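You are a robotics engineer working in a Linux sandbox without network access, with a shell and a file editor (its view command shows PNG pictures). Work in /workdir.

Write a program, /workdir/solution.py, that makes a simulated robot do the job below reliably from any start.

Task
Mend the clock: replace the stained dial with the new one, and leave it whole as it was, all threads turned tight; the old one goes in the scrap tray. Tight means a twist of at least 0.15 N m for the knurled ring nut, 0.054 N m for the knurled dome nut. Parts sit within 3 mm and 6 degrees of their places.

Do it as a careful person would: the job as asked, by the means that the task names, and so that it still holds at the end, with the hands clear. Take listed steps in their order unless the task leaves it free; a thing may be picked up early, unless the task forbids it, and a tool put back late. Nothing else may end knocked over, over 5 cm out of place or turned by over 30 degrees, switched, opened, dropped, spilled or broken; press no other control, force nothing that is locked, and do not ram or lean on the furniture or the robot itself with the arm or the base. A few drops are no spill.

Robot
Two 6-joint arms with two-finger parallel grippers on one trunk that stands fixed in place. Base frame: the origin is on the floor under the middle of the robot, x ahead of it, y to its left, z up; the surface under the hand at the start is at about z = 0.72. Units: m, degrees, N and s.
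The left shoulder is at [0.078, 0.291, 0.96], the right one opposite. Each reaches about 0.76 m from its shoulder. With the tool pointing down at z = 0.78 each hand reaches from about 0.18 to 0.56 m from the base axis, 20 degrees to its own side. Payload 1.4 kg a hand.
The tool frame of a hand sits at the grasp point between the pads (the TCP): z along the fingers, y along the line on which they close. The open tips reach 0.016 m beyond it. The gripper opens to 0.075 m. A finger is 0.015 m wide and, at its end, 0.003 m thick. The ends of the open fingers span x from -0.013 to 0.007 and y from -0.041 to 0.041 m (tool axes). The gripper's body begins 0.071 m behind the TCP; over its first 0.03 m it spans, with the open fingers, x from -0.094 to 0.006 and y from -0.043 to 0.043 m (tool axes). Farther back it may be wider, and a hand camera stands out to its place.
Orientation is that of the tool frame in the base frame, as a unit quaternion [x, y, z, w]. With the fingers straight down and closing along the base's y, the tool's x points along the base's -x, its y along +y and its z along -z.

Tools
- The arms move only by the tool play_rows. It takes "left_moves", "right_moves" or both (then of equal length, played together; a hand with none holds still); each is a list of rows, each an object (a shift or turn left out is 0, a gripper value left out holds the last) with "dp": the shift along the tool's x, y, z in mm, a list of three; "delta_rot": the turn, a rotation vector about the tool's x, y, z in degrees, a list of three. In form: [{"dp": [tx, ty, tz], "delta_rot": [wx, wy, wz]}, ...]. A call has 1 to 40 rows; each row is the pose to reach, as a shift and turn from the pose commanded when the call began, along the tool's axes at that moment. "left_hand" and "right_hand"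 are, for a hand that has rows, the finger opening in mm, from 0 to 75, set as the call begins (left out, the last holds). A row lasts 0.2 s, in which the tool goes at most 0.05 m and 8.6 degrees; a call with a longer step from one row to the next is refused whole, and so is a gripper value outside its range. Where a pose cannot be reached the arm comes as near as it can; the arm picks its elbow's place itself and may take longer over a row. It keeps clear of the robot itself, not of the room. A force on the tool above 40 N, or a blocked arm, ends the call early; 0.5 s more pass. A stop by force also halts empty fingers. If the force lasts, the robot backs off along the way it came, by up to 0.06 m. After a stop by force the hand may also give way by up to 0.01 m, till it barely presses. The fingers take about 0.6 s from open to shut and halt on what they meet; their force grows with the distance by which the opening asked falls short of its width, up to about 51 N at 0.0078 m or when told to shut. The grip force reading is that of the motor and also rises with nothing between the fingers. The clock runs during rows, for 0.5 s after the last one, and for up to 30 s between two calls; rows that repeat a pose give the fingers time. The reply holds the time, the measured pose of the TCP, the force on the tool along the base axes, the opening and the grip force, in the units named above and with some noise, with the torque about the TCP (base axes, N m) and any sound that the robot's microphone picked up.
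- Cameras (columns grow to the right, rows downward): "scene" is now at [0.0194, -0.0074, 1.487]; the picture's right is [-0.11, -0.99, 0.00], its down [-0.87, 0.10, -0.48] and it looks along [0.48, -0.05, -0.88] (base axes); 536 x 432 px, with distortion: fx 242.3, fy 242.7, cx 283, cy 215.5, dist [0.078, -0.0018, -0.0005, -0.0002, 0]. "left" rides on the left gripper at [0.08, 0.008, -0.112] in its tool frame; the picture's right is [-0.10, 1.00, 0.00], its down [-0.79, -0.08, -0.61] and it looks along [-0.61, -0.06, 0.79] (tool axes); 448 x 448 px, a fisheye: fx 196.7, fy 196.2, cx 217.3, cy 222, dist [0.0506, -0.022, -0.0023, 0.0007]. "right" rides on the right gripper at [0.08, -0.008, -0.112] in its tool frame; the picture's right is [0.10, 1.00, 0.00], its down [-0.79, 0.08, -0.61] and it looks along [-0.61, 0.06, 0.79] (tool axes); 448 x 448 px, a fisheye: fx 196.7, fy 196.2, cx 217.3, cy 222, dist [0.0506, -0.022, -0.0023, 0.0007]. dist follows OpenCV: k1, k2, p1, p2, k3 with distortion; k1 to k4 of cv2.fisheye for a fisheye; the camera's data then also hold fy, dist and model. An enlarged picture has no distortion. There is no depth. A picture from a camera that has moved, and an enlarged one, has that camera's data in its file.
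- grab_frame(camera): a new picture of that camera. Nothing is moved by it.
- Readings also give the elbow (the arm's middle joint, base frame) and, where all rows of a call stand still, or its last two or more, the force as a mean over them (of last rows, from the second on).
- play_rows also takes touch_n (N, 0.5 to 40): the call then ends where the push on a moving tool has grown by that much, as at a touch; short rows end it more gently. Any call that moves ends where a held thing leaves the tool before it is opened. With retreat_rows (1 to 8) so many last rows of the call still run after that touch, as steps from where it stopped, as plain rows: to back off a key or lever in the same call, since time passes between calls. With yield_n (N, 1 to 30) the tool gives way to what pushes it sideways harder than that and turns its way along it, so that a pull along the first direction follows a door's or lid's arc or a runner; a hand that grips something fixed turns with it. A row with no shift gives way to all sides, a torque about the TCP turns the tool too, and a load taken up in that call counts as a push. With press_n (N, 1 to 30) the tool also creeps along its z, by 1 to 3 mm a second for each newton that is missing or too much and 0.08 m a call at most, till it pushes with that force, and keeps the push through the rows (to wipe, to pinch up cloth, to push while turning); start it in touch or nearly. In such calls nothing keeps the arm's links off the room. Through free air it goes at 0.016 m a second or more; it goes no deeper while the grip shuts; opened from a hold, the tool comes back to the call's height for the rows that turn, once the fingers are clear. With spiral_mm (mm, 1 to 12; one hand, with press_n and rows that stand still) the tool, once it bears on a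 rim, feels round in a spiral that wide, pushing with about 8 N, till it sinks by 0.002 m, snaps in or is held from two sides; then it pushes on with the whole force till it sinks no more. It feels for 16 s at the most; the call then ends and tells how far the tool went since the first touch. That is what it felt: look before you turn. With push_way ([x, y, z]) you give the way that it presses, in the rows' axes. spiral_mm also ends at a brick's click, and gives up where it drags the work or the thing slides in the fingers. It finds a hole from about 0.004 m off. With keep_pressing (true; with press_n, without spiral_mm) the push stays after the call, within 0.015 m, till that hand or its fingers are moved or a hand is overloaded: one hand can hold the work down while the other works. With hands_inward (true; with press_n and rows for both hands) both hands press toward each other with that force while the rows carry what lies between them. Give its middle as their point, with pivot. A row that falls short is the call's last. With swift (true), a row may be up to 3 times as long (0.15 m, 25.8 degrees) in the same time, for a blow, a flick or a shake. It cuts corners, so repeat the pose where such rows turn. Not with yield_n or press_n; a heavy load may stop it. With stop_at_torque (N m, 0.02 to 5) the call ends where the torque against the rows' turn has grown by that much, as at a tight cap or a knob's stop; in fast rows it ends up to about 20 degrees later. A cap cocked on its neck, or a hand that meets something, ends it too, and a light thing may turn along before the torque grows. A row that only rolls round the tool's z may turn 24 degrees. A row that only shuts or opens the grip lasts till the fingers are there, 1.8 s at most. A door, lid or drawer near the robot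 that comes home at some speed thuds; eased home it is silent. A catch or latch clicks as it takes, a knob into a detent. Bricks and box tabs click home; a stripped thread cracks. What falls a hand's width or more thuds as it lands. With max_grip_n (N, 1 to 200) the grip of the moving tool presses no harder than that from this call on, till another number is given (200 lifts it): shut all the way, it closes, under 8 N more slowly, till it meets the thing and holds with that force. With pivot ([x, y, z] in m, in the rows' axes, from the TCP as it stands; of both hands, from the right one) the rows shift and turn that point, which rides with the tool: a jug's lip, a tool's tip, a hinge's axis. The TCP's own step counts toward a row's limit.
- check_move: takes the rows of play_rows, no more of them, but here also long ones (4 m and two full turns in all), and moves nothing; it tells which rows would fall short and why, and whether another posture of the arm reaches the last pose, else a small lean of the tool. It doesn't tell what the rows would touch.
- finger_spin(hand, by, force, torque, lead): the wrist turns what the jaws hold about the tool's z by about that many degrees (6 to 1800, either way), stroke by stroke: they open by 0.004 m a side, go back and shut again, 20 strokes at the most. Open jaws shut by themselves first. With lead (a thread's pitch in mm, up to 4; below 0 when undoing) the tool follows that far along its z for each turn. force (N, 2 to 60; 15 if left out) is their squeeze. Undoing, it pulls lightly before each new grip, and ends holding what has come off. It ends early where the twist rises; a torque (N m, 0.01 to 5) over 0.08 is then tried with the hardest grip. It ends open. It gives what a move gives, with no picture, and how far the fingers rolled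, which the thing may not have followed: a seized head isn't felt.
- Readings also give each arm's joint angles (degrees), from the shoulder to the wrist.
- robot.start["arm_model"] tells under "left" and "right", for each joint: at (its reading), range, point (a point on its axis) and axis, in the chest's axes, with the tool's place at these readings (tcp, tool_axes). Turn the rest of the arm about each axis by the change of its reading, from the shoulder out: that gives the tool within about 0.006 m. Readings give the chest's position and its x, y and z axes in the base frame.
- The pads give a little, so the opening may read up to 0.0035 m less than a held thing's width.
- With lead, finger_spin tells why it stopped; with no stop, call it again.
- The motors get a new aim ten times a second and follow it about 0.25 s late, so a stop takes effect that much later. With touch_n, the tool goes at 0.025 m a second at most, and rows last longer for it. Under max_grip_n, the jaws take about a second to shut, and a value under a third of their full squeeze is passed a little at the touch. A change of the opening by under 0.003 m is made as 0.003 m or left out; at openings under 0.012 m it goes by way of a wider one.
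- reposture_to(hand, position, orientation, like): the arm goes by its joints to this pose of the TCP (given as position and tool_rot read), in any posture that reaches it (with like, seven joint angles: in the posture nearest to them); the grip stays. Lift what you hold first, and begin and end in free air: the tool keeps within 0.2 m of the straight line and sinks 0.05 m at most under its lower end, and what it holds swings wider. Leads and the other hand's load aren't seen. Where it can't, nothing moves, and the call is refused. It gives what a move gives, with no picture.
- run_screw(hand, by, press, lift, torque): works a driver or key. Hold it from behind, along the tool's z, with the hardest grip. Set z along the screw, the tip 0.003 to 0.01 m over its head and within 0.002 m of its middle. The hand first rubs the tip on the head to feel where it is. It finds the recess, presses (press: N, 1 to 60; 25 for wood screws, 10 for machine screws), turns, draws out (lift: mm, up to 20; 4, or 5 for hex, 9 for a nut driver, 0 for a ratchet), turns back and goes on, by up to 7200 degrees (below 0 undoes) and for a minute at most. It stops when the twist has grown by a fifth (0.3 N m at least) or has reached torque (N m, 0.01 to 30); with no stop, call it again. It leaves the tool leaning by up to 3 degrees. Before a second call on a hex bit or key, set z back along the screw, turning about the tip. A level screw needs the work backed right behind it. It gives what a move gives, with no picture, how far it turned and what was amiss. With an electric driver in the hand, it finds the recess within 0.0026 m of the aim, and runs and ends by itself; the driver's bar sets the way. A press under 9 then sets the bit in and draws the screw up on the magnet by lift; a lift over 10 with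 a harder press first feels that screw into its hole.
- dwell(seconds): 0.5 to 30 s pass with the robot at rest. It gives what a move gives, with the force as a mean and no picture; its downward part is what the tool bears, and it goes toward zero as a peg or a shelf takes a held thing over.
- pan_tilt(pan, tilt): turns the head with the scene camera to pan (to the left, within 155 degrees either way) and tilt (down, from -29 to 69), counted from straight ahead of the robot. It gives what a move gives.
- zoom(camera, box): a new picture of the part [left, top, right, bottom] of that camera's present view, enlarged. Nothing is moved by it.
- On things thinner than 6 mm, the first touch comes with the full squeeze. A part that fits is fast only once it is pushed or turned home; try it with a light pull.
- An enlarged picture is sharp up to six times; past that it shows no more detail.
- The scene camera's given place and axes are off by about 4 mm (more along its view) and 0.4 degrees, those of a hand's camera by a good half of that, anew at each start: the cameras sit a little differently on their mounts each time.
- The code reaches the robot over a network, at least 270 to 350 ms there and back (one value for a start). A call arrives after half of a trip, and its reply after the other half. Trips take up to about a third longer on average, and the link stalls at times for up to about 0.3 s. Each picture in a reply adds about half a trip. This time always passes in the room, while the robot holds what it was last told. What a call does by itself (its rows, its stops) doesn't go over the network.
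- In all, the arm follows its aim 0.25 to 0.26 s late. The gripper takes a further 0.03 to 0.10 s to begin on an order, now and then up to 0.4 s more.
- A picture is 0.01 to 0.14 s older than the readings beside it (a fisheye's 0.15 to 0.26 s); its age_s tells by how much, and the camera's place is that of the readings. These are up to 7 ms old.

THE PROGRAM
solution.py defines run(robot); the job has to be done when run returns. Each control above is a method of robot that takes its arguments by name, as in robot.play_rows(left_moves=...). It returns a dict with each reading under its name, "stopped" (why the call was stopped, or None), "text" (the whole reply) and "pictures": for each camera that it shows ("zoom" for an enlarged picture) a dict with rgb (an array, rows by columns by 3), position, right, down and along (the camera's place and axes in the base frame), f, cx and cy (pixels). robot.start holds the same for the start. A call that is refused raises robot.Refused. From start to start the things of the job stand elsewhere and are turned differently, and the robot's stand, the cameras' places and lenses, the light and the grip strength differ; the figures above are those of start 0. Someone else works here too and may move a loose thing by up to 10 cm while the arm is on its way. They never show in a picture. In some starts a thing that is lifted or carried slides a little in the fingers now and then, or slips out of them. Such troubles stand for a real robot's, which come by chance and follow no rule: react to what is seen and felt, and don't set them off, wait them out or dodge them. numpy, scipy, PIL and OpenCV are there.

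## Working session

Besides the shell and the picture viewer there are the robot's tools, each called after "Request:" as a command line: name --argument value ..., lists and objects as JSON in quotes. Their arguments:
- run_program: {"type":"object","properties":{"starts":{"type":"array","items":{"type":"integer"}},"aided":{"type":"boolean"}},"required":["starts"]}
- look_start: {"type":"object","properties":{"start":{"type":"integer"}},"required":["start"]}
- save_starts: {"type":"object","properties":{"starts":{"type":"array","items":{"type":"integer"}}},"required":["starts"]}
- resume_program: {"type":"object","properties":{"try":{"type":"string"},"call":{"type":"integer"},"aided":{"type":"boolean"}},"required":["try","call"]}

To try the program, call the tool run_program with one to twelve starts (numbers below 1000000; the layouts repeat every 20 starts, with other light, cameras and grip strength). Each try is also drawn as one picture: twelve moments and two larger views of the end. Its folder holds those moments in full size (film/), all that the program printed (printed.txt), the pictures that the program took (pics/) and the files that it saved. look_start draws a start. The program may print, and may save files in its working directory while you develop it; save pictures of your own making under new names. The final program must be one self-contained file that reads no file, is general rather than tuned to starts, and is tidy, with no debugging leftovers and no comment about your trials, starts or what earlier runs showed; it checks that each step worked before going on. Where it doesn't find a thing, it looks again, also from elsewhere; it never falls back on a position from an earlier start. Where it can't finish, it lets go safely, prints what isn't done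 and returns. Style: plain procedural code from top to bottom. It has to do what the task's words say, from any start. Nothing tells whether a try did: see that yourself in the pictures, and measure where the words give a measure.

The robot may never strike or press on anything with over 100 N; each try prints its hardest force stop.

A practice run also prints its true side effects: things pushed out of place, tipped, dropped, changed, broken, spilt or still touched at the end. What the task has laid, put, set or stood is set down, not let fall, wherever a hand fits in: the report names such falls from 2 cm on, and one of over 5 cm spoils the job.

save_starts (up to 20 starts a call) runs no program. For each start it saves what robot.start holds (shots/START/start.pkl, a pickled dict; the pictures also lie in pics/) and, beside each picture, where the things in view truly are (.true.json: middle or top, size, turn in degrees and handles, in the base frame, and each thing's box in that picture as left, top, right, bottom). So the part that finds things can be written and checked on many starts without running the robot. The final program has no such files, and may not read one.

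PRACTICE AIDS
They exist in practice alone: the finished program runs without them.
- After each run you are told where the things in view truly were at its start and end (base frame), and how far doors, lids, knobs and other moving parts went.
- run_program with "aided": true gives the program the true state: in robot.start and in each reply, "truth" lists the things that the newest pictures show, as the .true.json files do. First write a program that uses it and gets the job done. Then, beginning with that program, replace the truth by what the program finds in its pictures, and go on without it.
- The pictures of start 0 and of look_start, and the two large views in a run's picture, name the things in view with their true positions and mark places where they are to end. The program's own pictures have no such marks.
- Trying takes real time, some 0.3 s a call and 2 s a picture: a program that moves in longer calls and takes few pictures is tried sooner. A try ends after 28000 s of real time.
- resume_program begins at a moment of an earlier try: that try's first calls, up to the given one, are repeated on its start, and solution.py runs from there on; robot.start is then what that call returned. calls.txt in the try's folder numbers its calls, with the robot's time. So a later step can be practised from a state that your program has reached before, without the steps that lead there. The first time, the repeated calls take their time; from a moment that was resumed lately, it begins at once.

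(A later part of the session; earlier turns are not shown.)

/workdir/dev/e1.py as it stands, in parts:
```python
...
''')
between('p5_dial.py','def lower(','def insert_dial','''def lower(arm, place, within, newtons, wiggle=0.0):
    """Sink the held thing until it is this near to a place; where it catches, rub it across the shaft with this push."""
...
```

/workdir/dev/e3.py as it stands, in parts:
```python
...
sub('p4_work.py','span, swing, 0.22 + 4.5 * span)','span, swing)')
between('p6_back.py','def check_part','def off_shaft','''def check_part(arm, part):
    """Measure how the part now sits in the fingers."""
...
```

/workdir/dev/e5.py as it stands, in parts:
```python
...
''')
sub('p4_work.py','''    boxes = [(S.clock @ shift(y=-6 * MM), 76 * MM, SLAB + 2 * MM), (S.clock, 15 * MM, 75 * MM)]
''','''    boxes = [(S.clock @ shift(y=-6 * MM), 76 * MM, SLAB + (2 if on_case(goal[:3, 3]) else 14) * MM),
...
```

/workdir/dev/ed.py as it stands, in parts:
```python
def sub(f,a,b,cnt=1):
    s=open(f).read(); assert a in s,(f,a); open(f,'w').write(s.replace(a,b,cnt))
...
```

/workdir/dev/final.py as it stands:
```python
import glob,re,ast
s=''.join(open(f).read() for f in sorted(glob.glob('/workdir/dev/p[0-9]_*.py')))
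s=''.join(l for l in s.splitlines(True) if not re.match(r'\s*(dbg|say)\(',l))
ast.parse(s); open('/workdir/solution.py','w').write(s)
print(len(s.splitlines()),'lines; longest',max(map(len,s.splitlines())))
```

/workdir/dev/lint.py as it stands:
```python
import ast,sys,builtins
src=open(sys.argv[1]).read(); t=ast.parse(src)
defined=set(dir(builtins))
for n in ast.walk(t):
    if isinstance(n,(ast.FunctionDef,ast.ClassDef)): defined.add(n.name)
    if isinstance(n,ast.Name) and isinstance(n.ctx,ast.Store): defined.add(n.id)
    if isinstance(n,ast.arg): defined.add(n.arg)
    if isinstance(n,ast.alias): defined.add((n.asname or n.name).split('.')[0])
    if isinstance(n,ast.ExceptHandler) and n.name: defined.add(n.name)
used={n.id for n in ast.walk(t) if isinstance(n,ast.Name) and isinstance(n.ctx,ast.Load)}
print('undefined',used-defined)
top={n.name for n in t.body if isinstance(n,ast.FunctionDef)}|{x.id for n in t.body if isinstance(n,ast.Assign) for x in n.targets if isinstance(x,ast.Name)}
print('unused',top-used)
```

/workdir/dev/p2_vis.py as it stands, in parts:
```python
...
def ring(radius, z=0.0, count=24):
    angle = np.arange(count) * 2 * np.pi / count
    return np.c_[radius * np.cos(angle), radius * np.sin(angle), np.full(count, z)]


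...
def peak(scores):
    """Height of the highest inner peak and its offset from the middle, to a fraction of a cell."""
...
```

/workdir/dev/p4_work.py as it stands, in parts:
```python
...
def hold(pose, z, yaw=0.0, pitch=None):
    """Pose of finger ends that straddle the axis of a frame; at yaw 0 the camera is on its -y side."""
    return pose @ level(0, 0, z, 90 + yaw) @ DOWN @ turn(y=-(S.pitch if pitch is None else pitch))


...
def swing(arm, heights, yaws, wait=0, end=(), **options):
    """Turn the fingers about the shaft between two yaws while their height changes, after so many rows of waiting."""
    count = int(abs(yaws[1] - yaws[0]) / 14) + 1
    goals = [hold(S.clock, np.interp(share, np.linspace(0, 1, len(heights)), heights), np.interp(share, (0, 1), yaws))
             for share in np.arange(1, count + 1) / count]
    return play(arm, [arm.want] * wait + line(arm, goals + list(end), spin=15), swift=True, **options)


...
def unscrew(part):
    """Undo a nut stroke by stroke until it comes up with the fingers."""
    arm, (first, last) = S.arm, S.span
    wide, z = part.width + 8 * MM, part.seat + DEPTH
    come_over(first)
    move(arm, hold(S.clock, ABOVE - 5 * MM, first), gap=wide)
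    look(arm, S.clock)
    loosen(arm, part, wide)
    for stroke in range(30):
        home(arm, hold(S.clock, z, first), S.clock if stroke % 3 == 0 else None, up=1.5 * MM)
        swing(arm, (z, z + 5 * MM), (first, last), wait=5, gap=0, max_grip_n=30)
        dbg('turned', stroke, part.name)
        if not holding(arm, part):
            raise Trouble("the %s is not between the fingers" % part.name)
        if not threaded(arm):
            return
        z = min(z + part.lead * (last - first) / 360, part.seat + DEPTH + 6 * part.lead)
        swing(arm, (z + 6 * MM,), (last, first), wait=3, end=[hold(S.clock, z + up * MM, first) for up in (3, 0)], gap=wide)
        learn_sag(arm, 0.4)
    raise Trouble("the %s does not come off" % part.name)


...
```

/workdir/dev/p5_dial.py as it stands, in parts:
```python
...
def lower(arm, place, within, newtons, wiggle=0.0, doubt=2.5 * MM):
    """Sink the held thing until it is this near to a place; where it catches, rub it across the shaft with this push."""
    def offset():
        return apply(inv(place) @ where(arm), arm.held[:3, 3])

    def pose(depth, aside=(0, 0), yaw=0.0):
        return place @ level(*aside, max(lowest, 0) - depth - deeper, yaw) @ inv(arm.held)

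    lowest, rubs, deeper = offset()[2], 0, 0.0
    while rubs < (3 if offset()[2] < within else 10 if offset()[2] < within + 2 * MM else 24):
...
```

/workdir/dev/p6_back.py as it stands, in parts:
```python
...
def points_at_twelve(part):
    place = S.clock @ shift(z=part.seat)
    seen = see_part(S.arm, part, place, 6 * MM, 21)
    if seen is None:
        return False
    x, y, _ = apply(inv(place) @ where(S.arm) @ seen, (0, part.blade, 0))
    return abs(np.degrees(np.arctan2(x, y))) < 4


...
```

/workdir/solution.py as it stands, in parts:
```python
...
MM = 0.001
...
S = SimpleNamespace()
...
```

```bash
cd /workdir; grep -h -A1 "^pushed" runs/039*/dbg.txt runs/04[359]*/dbg.txt | grep " see " | awk '{print $NF}' | sort -n | uniq -c | tr '\n' ';'; echo; cat dev/p2_vis.py
```

```text
      1 -3.5;      3 -1.0;      4 -0.5;      3 -0.0;     25 0;      7 0.0;     14 0.5;     15 1.0;      7 1.5;      1 2.0;      1 2.5;


# ---------------------------------------------------------------- pictures

def project(picture, points):
    """Pixels of points given in the camera's frame."""
    points = np.atleast_2d(points)
    model = picture.get("model")
    if model == "fisheye":
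        radius = norm(points[:, :2], axis=1) + 1e-12
        angle = np.arctan2(radius, points[:, 2])
        flat = points[:, :2] * (angle * np.polyval([*picture["dist"][::-1], 1], angle ** 2) / radius)[:, None]
    else:
        flat = points[:, :2] / np.maximum(points[:, 2:], 1e-3)
    if model == "radial":
        k1, k2, p1, p2, k3 = picture["dist"]
        u, v = flat.T
        r2 = u * u + v * v
        gain = np.polyval([k3, k2, k1, 1], r2)
        flat = np.c_[u * gain + 2 * p1 * u * v + p2 * (r2 + 2 * u * u),
                     v * gain + p1 * (r2 + 2 * v * v) + 2 * p2 * u * v]
    return flat * [picture["f"], picture.get("fy", picture["f"])] + [picture["cx"], picture["cy"]]


def sample(picture, pose, points, image=None):
    """The picture's values at a grid of points, given in a frame whose pose in the camera is known."""
    pixels = project(picture, apply(pose, points.reshape(-1, 3))).astype(np.float32)
    pixels = np.clip(pixels, -9, 9999).reshape(points.shape[:-1] + (2,))
    return cv2.remap(picture["rgb"] if image is None else image, pixels[..., 0], pixels[..., 1],
                     cv2.INTER_CUBIC, borderMode=cv2.BORDER_REPLICATE)


def grid(half, cell, z=0.0):
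    """A square of points around the origin, x to the right and y up."""
    count = int(round(half / cell))
    steps = np.arange(-count, count + 1) * cell
    x, y = np.meshgrid(steps, -steps)
    return np.dstack([x, y, np.full_like(x, z)])


def ring(radius, z=0.0, count=24):
    angle = np.arange(count) * 2 * np.pi / count
    return np.c_[radius * np.cos(angle), radius * np.sin(angle), np.full(count, z)]


def zoom(camera, points):
    """An enlarged picture that holds these points of the camera's frame, or None if they are out of view."""
    whole = S.lenses[camera]
    size = np.array(whole["rgb"].shape[1::-1])
    pixels = project(whole, points)
    middle = (pixels.min(0) + pixels.max(0)) / 2
    half = np.maximum(np.ptp(pixels, axis=0) / 2, size / 16)
    low, high = np.maximum(middle - half, 0), np.minimum(middle + half, size)
    if (high - low).min() < 20:
        return None
    try:
        return call("zoom", camera=camera, box=[int(round(v)) for v in (*low, *high)])["pictures"]["zoom"]
    except S.robot.Refused:
        return None


# ---------------------------------------------------------------- the dial's pose from its print
# A dial's frame lies in the middle of its face, with y toward the 12 and z out of the face.

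def ink(grey, size):
    """How much darker than their surroundings thin marks are."""
    grey = grey.astype(np.float32)
    ground = cv2.morphologyEx(grey, cv2.MORPH_CLOSE, cv2.getStructuringElement(cv2.MORPH_ELLIPSE, (size, size)))
    return (ground - grey) / (ground + 20)


def draw_face():
    """Ticks, numerals and pin hole, at 0.5 mm a pixel."""
    face = np.zeros((1001, 1001), np.uint8)
    for minute in range(60):
        out = np.array([np.sin(minute * np.pi / 30), -np.cos(minute * np.pi / 30)])
        inner, width = (418, 7.5) if minute % 5 == 0 else (440, 2.5)
        side = np.array([out[1], -out[0]]) * width
        corners = 500 + np.array([out * inner + side, out * 470 + side, out * 470 - side, out * inner - side])
        cv2.fillConvexPoly(face, np.round(corners).astype(np.int32), 255)
        numeral = str(minute // 5 or 12) if minute % 5 == 0 else ""
        for i, digit in enumerate(numeral):
            x, y = 500 + out * 341 + [(i - (len(numeral) - 1) / 2) * 60 - 33, 36]
            cv2.putText(face, digit, (int(x), int(y)), cv2.FONT_HERSHEY_SIMPLEX, 3.3, 255, 13)
    cv2.circle(face, (500, 720), 32, 160, -1)
    return cv2.resize(face, (201, 201), interpolation=cv2.INTER_AREA).astype(np.float32) / 255


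FACE = draw_face()


def match_face(picture, pose, span, yaws, scales):
    """Search the print around a guess of the dial's pose in the camera; gives the best pose and its score."""
    cell = 0.5 * MM
    red = cv2.GaussianBlur(picture["rgb"][..., 0], (0, 0), max(0.3, 0.4 * cell * picture["f"] / norm(pose[:3, 3])))
    view = cv2.GaussianBlur(ink(sample(picture, pose, grid(0.05 + span, cell), red), 9), (0, 0), 1.6)
    face = cv2.GaussianBlur(FACE, (0, 0), 1.6)
    radius = norm(grid(0.05, cell), axis=2)
    best = (-1.0, 0, 1, (0, 0))
    for scale in scales:
        mask = ((radius > 0.017 * scale) & (radius < 0.0485 * scale)).astype(np.float32)
        spread = cv2.matchTemplate(view * view, mask, cv2.TM_CCORR)
        spread -= cv2.matchTemplate(view, mask, cv2.TM_CCORR) ** 2 / mask.sum()
        spread = np.sqrt(np.maximum(spread, 0) + 0.5)
        for yaw in yaws:
            pattern = cv2.warpAffine(face, cv2.getRotationMatrix2D((100, 100), float(yaw), scale), (201, 201))
            pattern = (pattern - (pattern * mask).sum() / mask.sum()) * mask
            _, score, _, at = cv2.minMaxLoc(cv2.matchTemplate(view, pattern / norm(pattern), cv2.TM_CCORR) / spread)
            best = max(best, (score, yaw, scale, at))
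    score, yaw, scale, at = best
    middle = (view.shape[0] - 201) / 2
    pose = pose @ level((at[0] - middle) * cell, (middle - at[1]) * cell, 0, yaw)
    pose[:3, 3] /= scale
    return pose, score


def peak(scores):
    """Height of the highest inner peak and its offset from the middle, to a fraction of a cell."""
    _, top, _, (x, y) = cv2.minMaxLoc(scores)
    if not (0 < x < scores.shape[1] - 1 and 0 < y < scores.shape[0] - 1):
        return 0.0, 0.0, 0.0
    dx, dy = (0.5 * (a - c) / (a - 2 * b + c - 1e-9) for a, b, c in (scores[y, x - 1:x + 2], scores[y - 1:y + 2, x]))
    return top, x + dx - (scores.shape[1] - 1) / 2, y + dy - (scores.shape[0] - 1) / 2


def fit_ticks(picture, guess, stiffness=3.0):
    """Refine a dial's pose in the camera on its ticks; gives the pose and how many ticks agree with it."""
    middle, cell, minute = 44.5 * MM, 0.15 * MM, np.pi / 30
    blur = 1.414 * max(0.25 * MM, 0.8 * norm(guess[:3, 3]) / picture["f"])

    def bar(at, low, high):
        return 0.5 * (erf((at - low * MM) / blur) - erf((at - high * MM) / blur))

    along, across = np.arange(-75, 76) * minute / 30 * middle, middle + np.arange(-26, 27) * cell
    group = np.outer(bar(across, 41.8, 47), bar(along, -0.75, 0.75))
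    for k in (-2, -1, 1, 2):
        group += np.outer(bar(across, 44, 47), bar(along - k * minute * middle, -0.25, 0.25))
    group = group.astype(np.float32)
    angles, radii = np.arange(-120, 1921) * minute / 30, middle + np.arange(-46, 47) * cell
    band = np.dstack([np.outer(radii, np.sin(angles)), np.outer(radii, np.cos(angles)), np.zeros((93, 2041))])
    red, pose = picture["rgb"][..., 0].astype(np.float32), guess
    for wide, high, single, tolerance in ((20, 18, False, 1.5), (14, 10, False, 0.7), (7, 6, True, 0.3), (5, 5, True, 0.3)):
        strip = ink(cv2.GaussianBlur(sample(picture, pose, band, red), (0, 0), 1.0), 21)
        model, seen, weight = [], [], []
        for k in range(1, 60) if single else range(5, 60, 5):
            pattern = group if not single else group[:, 62:89] if k % 5 == 0 else group[:, 92:119]
            column, reach = (k + 4) * 30, pattern.shape[1] // 2 + wide
            window = strip[20 - high:73 + high, column - reach:column + reach + 1]
            score, dx, dy = peak(cv2.matchTemplate(window, pattern, cv2.TM_CCOEFF_NORMED))
            if score > (0.72 if single else 0.5):
                angle, radius = (k + dx / 30) * minute, middle + dy * cell
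                model.append([middle * np.sin(k * minute), middle * np.cos(k * minute), 0])
                seen.append([radius * np.sin(angle), radius * np.cos(angle), 0])
                weight.append([1.0 if k % 5 == 0 else 0.6])
        if len(model) < 4:
            return guess, 0
        pixels = project(picture, apply(pose, seen))

        def residuals(six):
            trial = pose @ twist(six)
            return np.r_[((project(picture, apply(trial, model)) - pixels) * weight).ravel(),
                         miss(trial, guess)[3:] * stiffness]

        fit = least_squares(residuals, np.zeros(6), loss="cauchy", f_scale=tolerance, x_scale=[20, 20, 20, 1, 1, 1])
        pose = pose @ twist(fit.x)
    return pose, int((norm(fit.fun[:-3].reshape(-1, 2), axis=1) < 0.6).sum())


def track_dial(picture, guess, span):
    wide = span > 10 * MM
    pose, score = match_face(picture, guess, span, range(-9, 10, 3) if wide else (-3, 0, 3),
                             (0.94, 0.97, 1, 1.03, 1.06) if wide else (0.98, 1, 1.02))
    return fit_ticks(picture, pose) if score > 0.3 else (guess, 0)


def see_dial(arm, dial, span=8 * MM):
    """Pose of a dial in the frame of the finger ends, as the hand's camera sees it near the expected place."""
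    for reach in (span, span + 30 * MM):
        guess = inv(where(arm) @ arm.eye) @ dial
        picture = zoom(arm.name, apply(guess, ring(48 * MM + 0.7 * reach)))
        if picture is not None:
            pose, ticks = track_dial(picture, guess, reach)
            if ticks >= 15:
                return arm.eye @ pose
    return None


def trust(arm, pose):
    """Take this as the true pose of the finger ends, by the smallest errors and offset that explain it."""
    for _ in range(6):
        now, jacobian = forward(arm, arm.q + arm.error, True)
        rows = np.c_[jacobian, np.eye(6, 3)]
        causes = DOUBT * (np.linalg.pinv(rows * DOUBT) @ (miss(pose, now) + rows @ np.r_[arm.error, arm.offset]))
        arm.error, arm.offset = causes[:6], causes[6:]


def look(arm, dial, span=8 * MM):
    """Correct the arm's reckoning on a dial that should be about this near to where it is expected."""
    seen = see_dial(arm, dial, span)
    if seen is None:
        raise Trouble("the dial is out of sight")
    say('   look n%d' % S.n, (inv(dial) @ where(arm) @ seen)[:3, 3] / MM, np.degrees(rotvec(inv(dial) @ where(arm) @ seen)))
    if norm(miss(dial, where(arm) @ seen)[:2]) > span + 8 * MM:
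        raise Trouble("the dial has been moved")
    trust(arm, dial @ inv(seen))


def find_finger_end(arm, picture, side):
    """Where the inner front corner of an open finger's end appears in the plane of the ends, or None."""
    cell, half = 0.1 * MM, 18 * MM
    corner = np.array([6 * MM, side * arm.gap / 2, 0])
    points = grid(half, cell)[..., [1, 0, 2]] * [1, side, 1]       # front at the top, inner face at the left
    light = np.log(sample(picture, inv(arm.eye) @ shift(*corner), points).max(axis=2) + np.float32(10))
    light = cv2.GaussianBlur(light, (0, 0), 1.5)
    darker_x, darker_y = (np.clip(-cv2.Sobel(light, cv2.CV_32F, *axis), -0.5, 0.5) for axis in ((1, 0), (0, 1)))
    slope = 0.305 + (arm.gap / 2 + 3 * MM - side * arm.eye[1, 3]) / (73 * MM)
    edges = [(darker_x, [(row, 0) for row in range(12, 80, 2)]),
             (darker_y, [(0, column) for column in range(14, 27, 2)]),
             ((darker_y * slope - darker_x) / np.hypot(1, slope),
              [(row, int(round(28 + row * slope))) for row in range(10, 60, 2)])]
    inner, front, outer = (np.mean([image[100 + r:261 + r, 100 + c:261 + c] for r, c in spots], axis=0)
                           for image, spots in edges)
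    score, dx, dy = peak(np.cbrt(np.maximum(inner, 0) * np.maximum(front, 0) * np.maximum(cv2.dilate(outer, np.ones((5, 5))), 0)))
    return corner + [-dy * cell, side * dx * cell, 0] if score > 0.12 else None


def see_finger_end(arm, side):
    picture = zoom(arm.name, apply(inv(arm.eye) @ shift(3 * MM, side * arm.gap / 2), ring(12 * MM)))
    return None if picture is None else find_finger_end(arm, picture, side)


def calibrate_eye(arm):
    """Find where the hand's camera truly sits, from the ends of the wide open fingers."""
    corners = [see_finger_end(arm, side) for side in (1, -1)]
    if corners[0] is None or corners[1] is None:
        return False
    scale = norm(corners[0] - corners[1]) / arm.gap
    camera = arm.eye[:3, 3]
    front = camera + (np.mean(corners, axis=0) - camera) / scale
    correction = [6 * MM, 0, 0] - front
    if norm(correction) > 18 * MM:
        return False
    arm.eye = shift(*correction) @ arm.eye
    return True


# ---------------------------------------------------------------- nuts and hands from their outlines
# A part's frame lies in the middle of its underside, with z up and y along a hand's blade.

def make_part(name, seat, rims, bore, blade=(), lead=0.0, tight=0.0):
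    """Sizes in mm: rims are (radius, height) from the bottom up, a blade is (half width, length) from the hub out."""
    edge = [(side * x, y, 1.0) for side in (1, -1) for x, y in blade[::side]]
    return SimpleNamespace(name=name, seat=seat * MM, rims=np.array(rims) * MM, bore=bore * MM, edge=np.array(edge) * MM,
                           width=2 * rims[0][0] * MM, height=rims[-1][1] * MM, blade=blade[-1][1] * MM if blade else 0.0,
                           lead=lead * MM, tight=tight, pitch=0,
                           spot=None, pose=None, missed=[], handled=False, threaded=None)


def make_parts():
    """The loose parts in the order in which they come off."""
    return [make_part("dome nut", 25, [(6.9, 0), (6.9, 7.5), (4.1, 12)], 0, lead=0.7, tight=0.054),
            make_part("minute hand", 17, [(6.3, 0), (6.3, 8)], 2.7, [(2.2, 0), (3.4, 32), (0, 45)]),
            make_part("hour hand", 8, [(7.7, 0), (7.7, 8)], 3.9, [(2.8, 0), (4.6, 22), (0, 31)]),
            make_part("ring nut", 0, [(12, 0), (12, 7)], 5.6, lead=1.0, tight=0.15)]


def goldness(rgb):
    return (np.minimum(rgb[..., 0], rgb[..., 1]) - rgb[..., 2]) / (rgb.mean(axis=-1) + 20)


def tone(part, rgb):
    """A picture in which the part differs from what lies around it."""
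    rgb = rgb.astype(np.float32) + 12
    return np.log(rgb.max(axis=-1) if part.blade else rgb[..., 0] / rgb[..., 2])


def slopes(image, blur):
    """Edges as vectors with doubled angles: the same whichever side is darker, since glare can turn black to grey."""
    image = cv2.GaussianBlur(image, (0, 0), blur)
    x, y = (cv2.Sobel(image, cv2.CV_32F, *axis) * np.float32(blur * 0.313) for axis in ((1, 0), (0, 1)))
    return np.dstack([x * x - y * y, 2 * x * y]) / (np.hypot(x, y)[..., None] + np.float32(1e-6))


def outline(part, eye, yaw, cell):
    """The part's shadow on the plane of its underside, as a lamp in the eye's place would cast it."""
    half = int(round((max(part.blade, part.width / 2 + part.height) + 3 * MM) / cell))

    def cast(points):
        flat = eye[:2] + (points[:, :2] - eye[:2]) * eye[2] / (eye[2] - points[:, 2:])
        return np.round((flat * [1, -1] / cell + half) * 16).astype(np.int32)

    def filled(corners):
        return cv2.fillPoly(np.zeros((2 * half + 1, 2 * half + 1), np.uint8), [corners], 255, cv2.LINE_AA, 4)

    mask = filled(cv2.convexHull(cast(np.vstack([ring(*rim, 40) for rim in part.rims]))))
    if part.blade:
        mask = np.maximum(mask, filled(cast(apply(turn(z=yaw), part.edge))))
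    if part.bore:
        mask = np.minimum(mask, 255 - np.minimum(*(filled(cast(ring(part.bore, z, 40))) for z in (0, part.height))))
    return mask.astype(np.float32) / 255


def match_part(picture, part, pose, span, yaws, cell):
    """Search a part's outline around a guess of its pose in the camera; gives the best pose and a score up to 1."""
    blur = max(1.3, 0.8 * norm(pose[:3, 3]) / picture["f"] / cell)
    patterns = [slopes(outline(part, inv(pose)[:3, 3], yaw, cell), blur) for yaw in yaws]
    half = (len(patterns[0]) // 2 + round(span / cell)) * cell
    edges = slopes(tone(part, sample(picture, pose, grid(half, cell))), blur)
    edges /= norm(edges, axis=2, keepdims=True) + 0.03
    found = [peak(cv2.matchTemplate(edges, pattern, cv2.TM_CCORR) / norm(pattern, axis=2).sum()) for pattern in patterns]
    best = int(np.argmax([score for score, _, _ in found]))
    score, dx, dy = found[best]
    return pose @ level(dx * cell, -dy * cell, 0, yaws[best]), score


def fit_part(picture, part, pose, span, swing):
    """Find a part within this distance and so many degrees of a guess, first roughly and then finely."""
    pose, _ = match_part(picture, part, pose, span, np.arange(-swing, swing + 1, 3) if part.blade else [0], 0.6 * MM)
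    return match_part(picture, part, pose, 2 * MM, np.arange(-3, 3.1, 0.5) if part.blade else [0], 0.2 * MM)


def likeness(part, span, picture, pose, before=()):
    """For each mm around a pose in the camera: how well the part's shape explains what stands out, and at which yaw.

    What stands out is judged against the plain ground, or against an earlier picture and pose if these are given.
    """
    yaws, maps = range(0, 360, 6) if part.blade else [0], []
    shapes = [outline(part, inv(pose)[:3, 3], yaw, MM) for yaw in yaws]
    points = grid(span + len(shapes[0]) // 2 * MM, MM / 2)
    rgb = cv2.blur(sample(picture, pose, points), (2, 2))[::2, ::2].copy()
    ground = cv2.blur(sample(*before, points), (2, 2))[::2, ::2] if before else cv2.medianBlur(rgb, 45)
    odd = np.log((rgb + np.float32(12)) / (ground + np.float32(12)))
    odd -= np.median(odd, axis=(0, 1))
    odd = np.clip(3 * (-odd.max(axis=2) if part.blade else odd[..., 0] - np.minimum(odd[..., 2], 0)), 0, 1)
    for shape in shapes:
        near = cv2.dilate(np.float32(shape > 0), cv2.getStructuringElement(cv2.MORPH_ELLIPSE, (11, 11)))
        if part.blade:
            cv2.circle(near, (len(near) // 2,) * 2, int(part.bore / MM) + 1, 0, -1)
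        shape = (shape - (shape * near).sum() / near.sum()) * near
        a, aa, ab = (cv2.matchTemplate(image, pattern, cv2.TM_CCORR)
                     for image, pattern in ((odd, near), (odd ** 2, near), (odd, shape / norm(shape))))
        maps.append(ab / np.sqrt(np.maximum(aa - a * a / near.sum(), 0) + 0.02 * near.sum()))
    return np.max(maps, axis=0), np.take(yaws, np.argmax(maps, axis=0))


def see_part(arm, part, pose, span, swing):
    """Pose of a part in the frame of the finger ends, as the hand's camera sees it near the expected pose, or None."""
    guess = inv(where(arm) @ arm.eye) @ pose
    around = [ring(part.width / 2 + span + 4 * MM, z) + (0, y, 0) for z, y in ((0, 0), (part.height, 0), (0, part.blade))]
    picture = zoom(arm.name, apply(guess, np.vstack(around)))
    if picture is None:
        return None
    found, score = fit_part(picture, part, guess, span, swing)
    say('   see', part.name, 'n%d %.2f' % (S.n, score), (inv(guess) @ found)[:2, 3] / MM, '%.1f' % heading(inv(guess) @ found))
    return arm.eye @ found if score > 0.42 else None


# ---------------------------------------------------------------- the bare case from the veins of its onyx

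VEINED = 66 * MM              # half the side of the case's flat top


def veins(picture, top, half):
    """The orange veins as seen from above at 1 mm a pixel; top is the pose of the case's top in the camera."""
    rgb = cv2.blur(sample(picture, top, grid(half, MM / 3)).astype(np.float32), (3, 3))[::3, ::3] + 12
    return np.log(rgb[..., 0] / rgb[..., 1])


def match_veins(picture, top, span, dial=None):
    """Search the learnt veins, as far as they show beside a held dial; gives a score and the top's pose."""
    free = np.ones(grid(VEINED + span, MM).shape[:2], np.float32)
    if dial is not None:
        points, eye = apply(inv(dial) @ top, grid(VEINED + span, MM)), inv(dial)[:3, 3]
        free *= points[..., :2] @ eye[:2] > 0
        for z in (-PLATE, 9 * MM):
            crossing = eye + (points - eye) * (z - eye[2]) / (points[..., 2:] - eye[2])
            free *= np.abs(crossing[..., :2]).max(axis=2) > 58 * MM
    known = (norm(grid(VEINED, MM), axis=2) > 12 * MM).astype(np.float32)
    view, learnt = veins(picture, top, VEINED + span) * free, S.veins * known
    count, a, aa, b, bb, ab = (cv2.matchTemplate(image, pattern, cv2.TM_CCORR) for image, pattern in (
        (free, known), (view, known), (view ** 2, known), (free, learnt), (free, learnt ** 2), (view, learnt)))
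    count = np.maximum(count, 1)
    spread = np.maximum(aa - a * a / count, 0) * np.maximum(bb - b * b / count, 0)
    score, dx, dy = peak((ab - a * b / count) / np.sqrt(spread + 6))
    return score, top @ shift(dx * MM, -dy * MM)


def look_past_dial(arm, span):
    """Correct the reckoning of an arm that holds a dial over the bare case; tells whether the case was seen."""
    true_top = S.clock @ shift(z=-PLATE)
    top, dial = inv(where(arm) @ arm.eye) @ true_top, inv(arm.eye) @ arm.held
    picture = zoom(arm.name, apply(top, ring(0.1)))
    if picture is None:
        return False
    for reach, rise, swing in ((span, 5 * MM, 1.5), (5 * MM, 1.5 * MM, 0.5)):
        score, top = max((match_veins(picture, top @ level(0, 0, i * rise, j * swing), reach, dial)
                          for i in range(-2, 3) for j in range(-2, 3)), key=lambda found: found[0])
    say('   veins n%d %.2f' % (S.n, score), (inv(true_top) @ where(arm) @ arm.eye @ top)[:3, 3] / MM, '%.1f' % heading(inv(true_top) @ where(arm) @ arm.eye @ top))
    if score > 0.6:
        trust(arm, true_top @ inv(arm.eye @ top))
    return score > 0.6
```

```bash
cd /workdir/dev; python3 - <<'E'
from ed import *
f='p2_vis.py'
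sub(f,'''    for wide, high, single, tolerance in ((20, 18, False, 1.5), (14, 10, False, 0.7), (7, 6, True, 0.3), (5, 5, True, 0.3)):
''','''    rounds = (20, 18, False, 1.5), (14, 10, False, 0.7), (7, 6, True, 0.3), (5, 5, True, 0.3)
    for wide, high, single, tolerance in rounds:
''')
sub(f,'''    score, dx, dy = peak(np.cbrt(np.maximum(inner, 0) * np.maximum(front, 0) * np.maximum(cv2.dilate(outer, np.ones((5, 5))), 0)))
''','''    outer = cv2.dilate(outer, np.ones((5, 5)))
    score, dx, dy = peak(np.cbrt(np.maximum(inner, 0) * np.maximum(front, 0) * np.maximum(outer, 0)))
''')
sub(f,'''    return SimpleNamespace(name=name, seat=seat * MM, rims=np.array(rims) * MM, bore=bore * MM, edge=np.array(edge) * MM,
                           width=2 * rims[0][0] * MM, height=rims[-1][1] * MM, blade=blade[-1][1] * MM if blade else 0.0,
                           lead=lead * MM, tight=tight, pitch=0,
''','''    return SimpleNamespace(name=name, seat=seat * MM, rims=np.array(rims) * MM, bore=bore * MM,
                           edge=np.array(edge) * MM, width=2 * rims[0][0] * MM, height=rims[-1][1] * MM,
                           blade=blade[-1][1] * MM if blade else 0.0, lead=lead * MM, tight=tight, pitch=0,
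''')
sub(f,'''    found = [peak(cv2.matchTemplate(edges, pattern, cv2.TM_CCORR) / norm(pattern, axis=2).sum()) for pattern in patterns]
''','''    found = [peak(cv2.matchTemplate(edges, pattern, cv2.TM_CCORR) / norm(pattern, axis=2).sum())
             for pattern in patterns]
''')
sub(f,'''    around = [ring(part.width / 2 + span + 4 * MM, z) + (0, y, 0) for z, y in ((0, 0), (part.height, 0), (0, part.blade))]
''','''    around = [ring(part.width / 2 + span + 4 * MM, z) + (0, y, 0)
              for z, y in ((0, 0), (part.height, 0), (0, part.blade))]
''')
sub('p4_work.py','''        swing(arm, (z + 6 * MM,), (last, first), wait=3, end=[hold(S.clock, z + up * MM, first) for up in (3, 0)], gap=wide)
''','''        swing(arm, (z + 6 * MM,), (last, first), wait=3, gap=wide,
              end=[hold(S.clock, z + up * MM, first) for up in (3, 0)])
''')
sub('p5_dial.py','"""Sink the held thing until it is this near to a place; where it catches, rub it across the shaft with this push."""','"""Sink the held thing until it is this near to a place; where it catches, rub it to and fro with this push."""')
sub('p6_back.py','np.arctan2(x, y))) < 4','np.arctan2(x, y))) < 3.7')
E
python3 final.py; python3 lint.py ../solution.py; grep -n -i "dbg\|say(\|truth\|S\.n\b\|S\.what\|open(\|pickle\|trial\|start [0-9]" ../solution.py; mkdir -p old/v050; cp p*.py ../solution.py old/v050/
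```

```text
1798 lines; longest 120
undefined set()
unused {'run'}
480:            trial = pose @ twist(six)
481:            return np.r_[((project(picture, apply(trial, model)) - pixels) * weight).ravel(),
482:                         miss(trial, guess)[3:] * stiffness]
```

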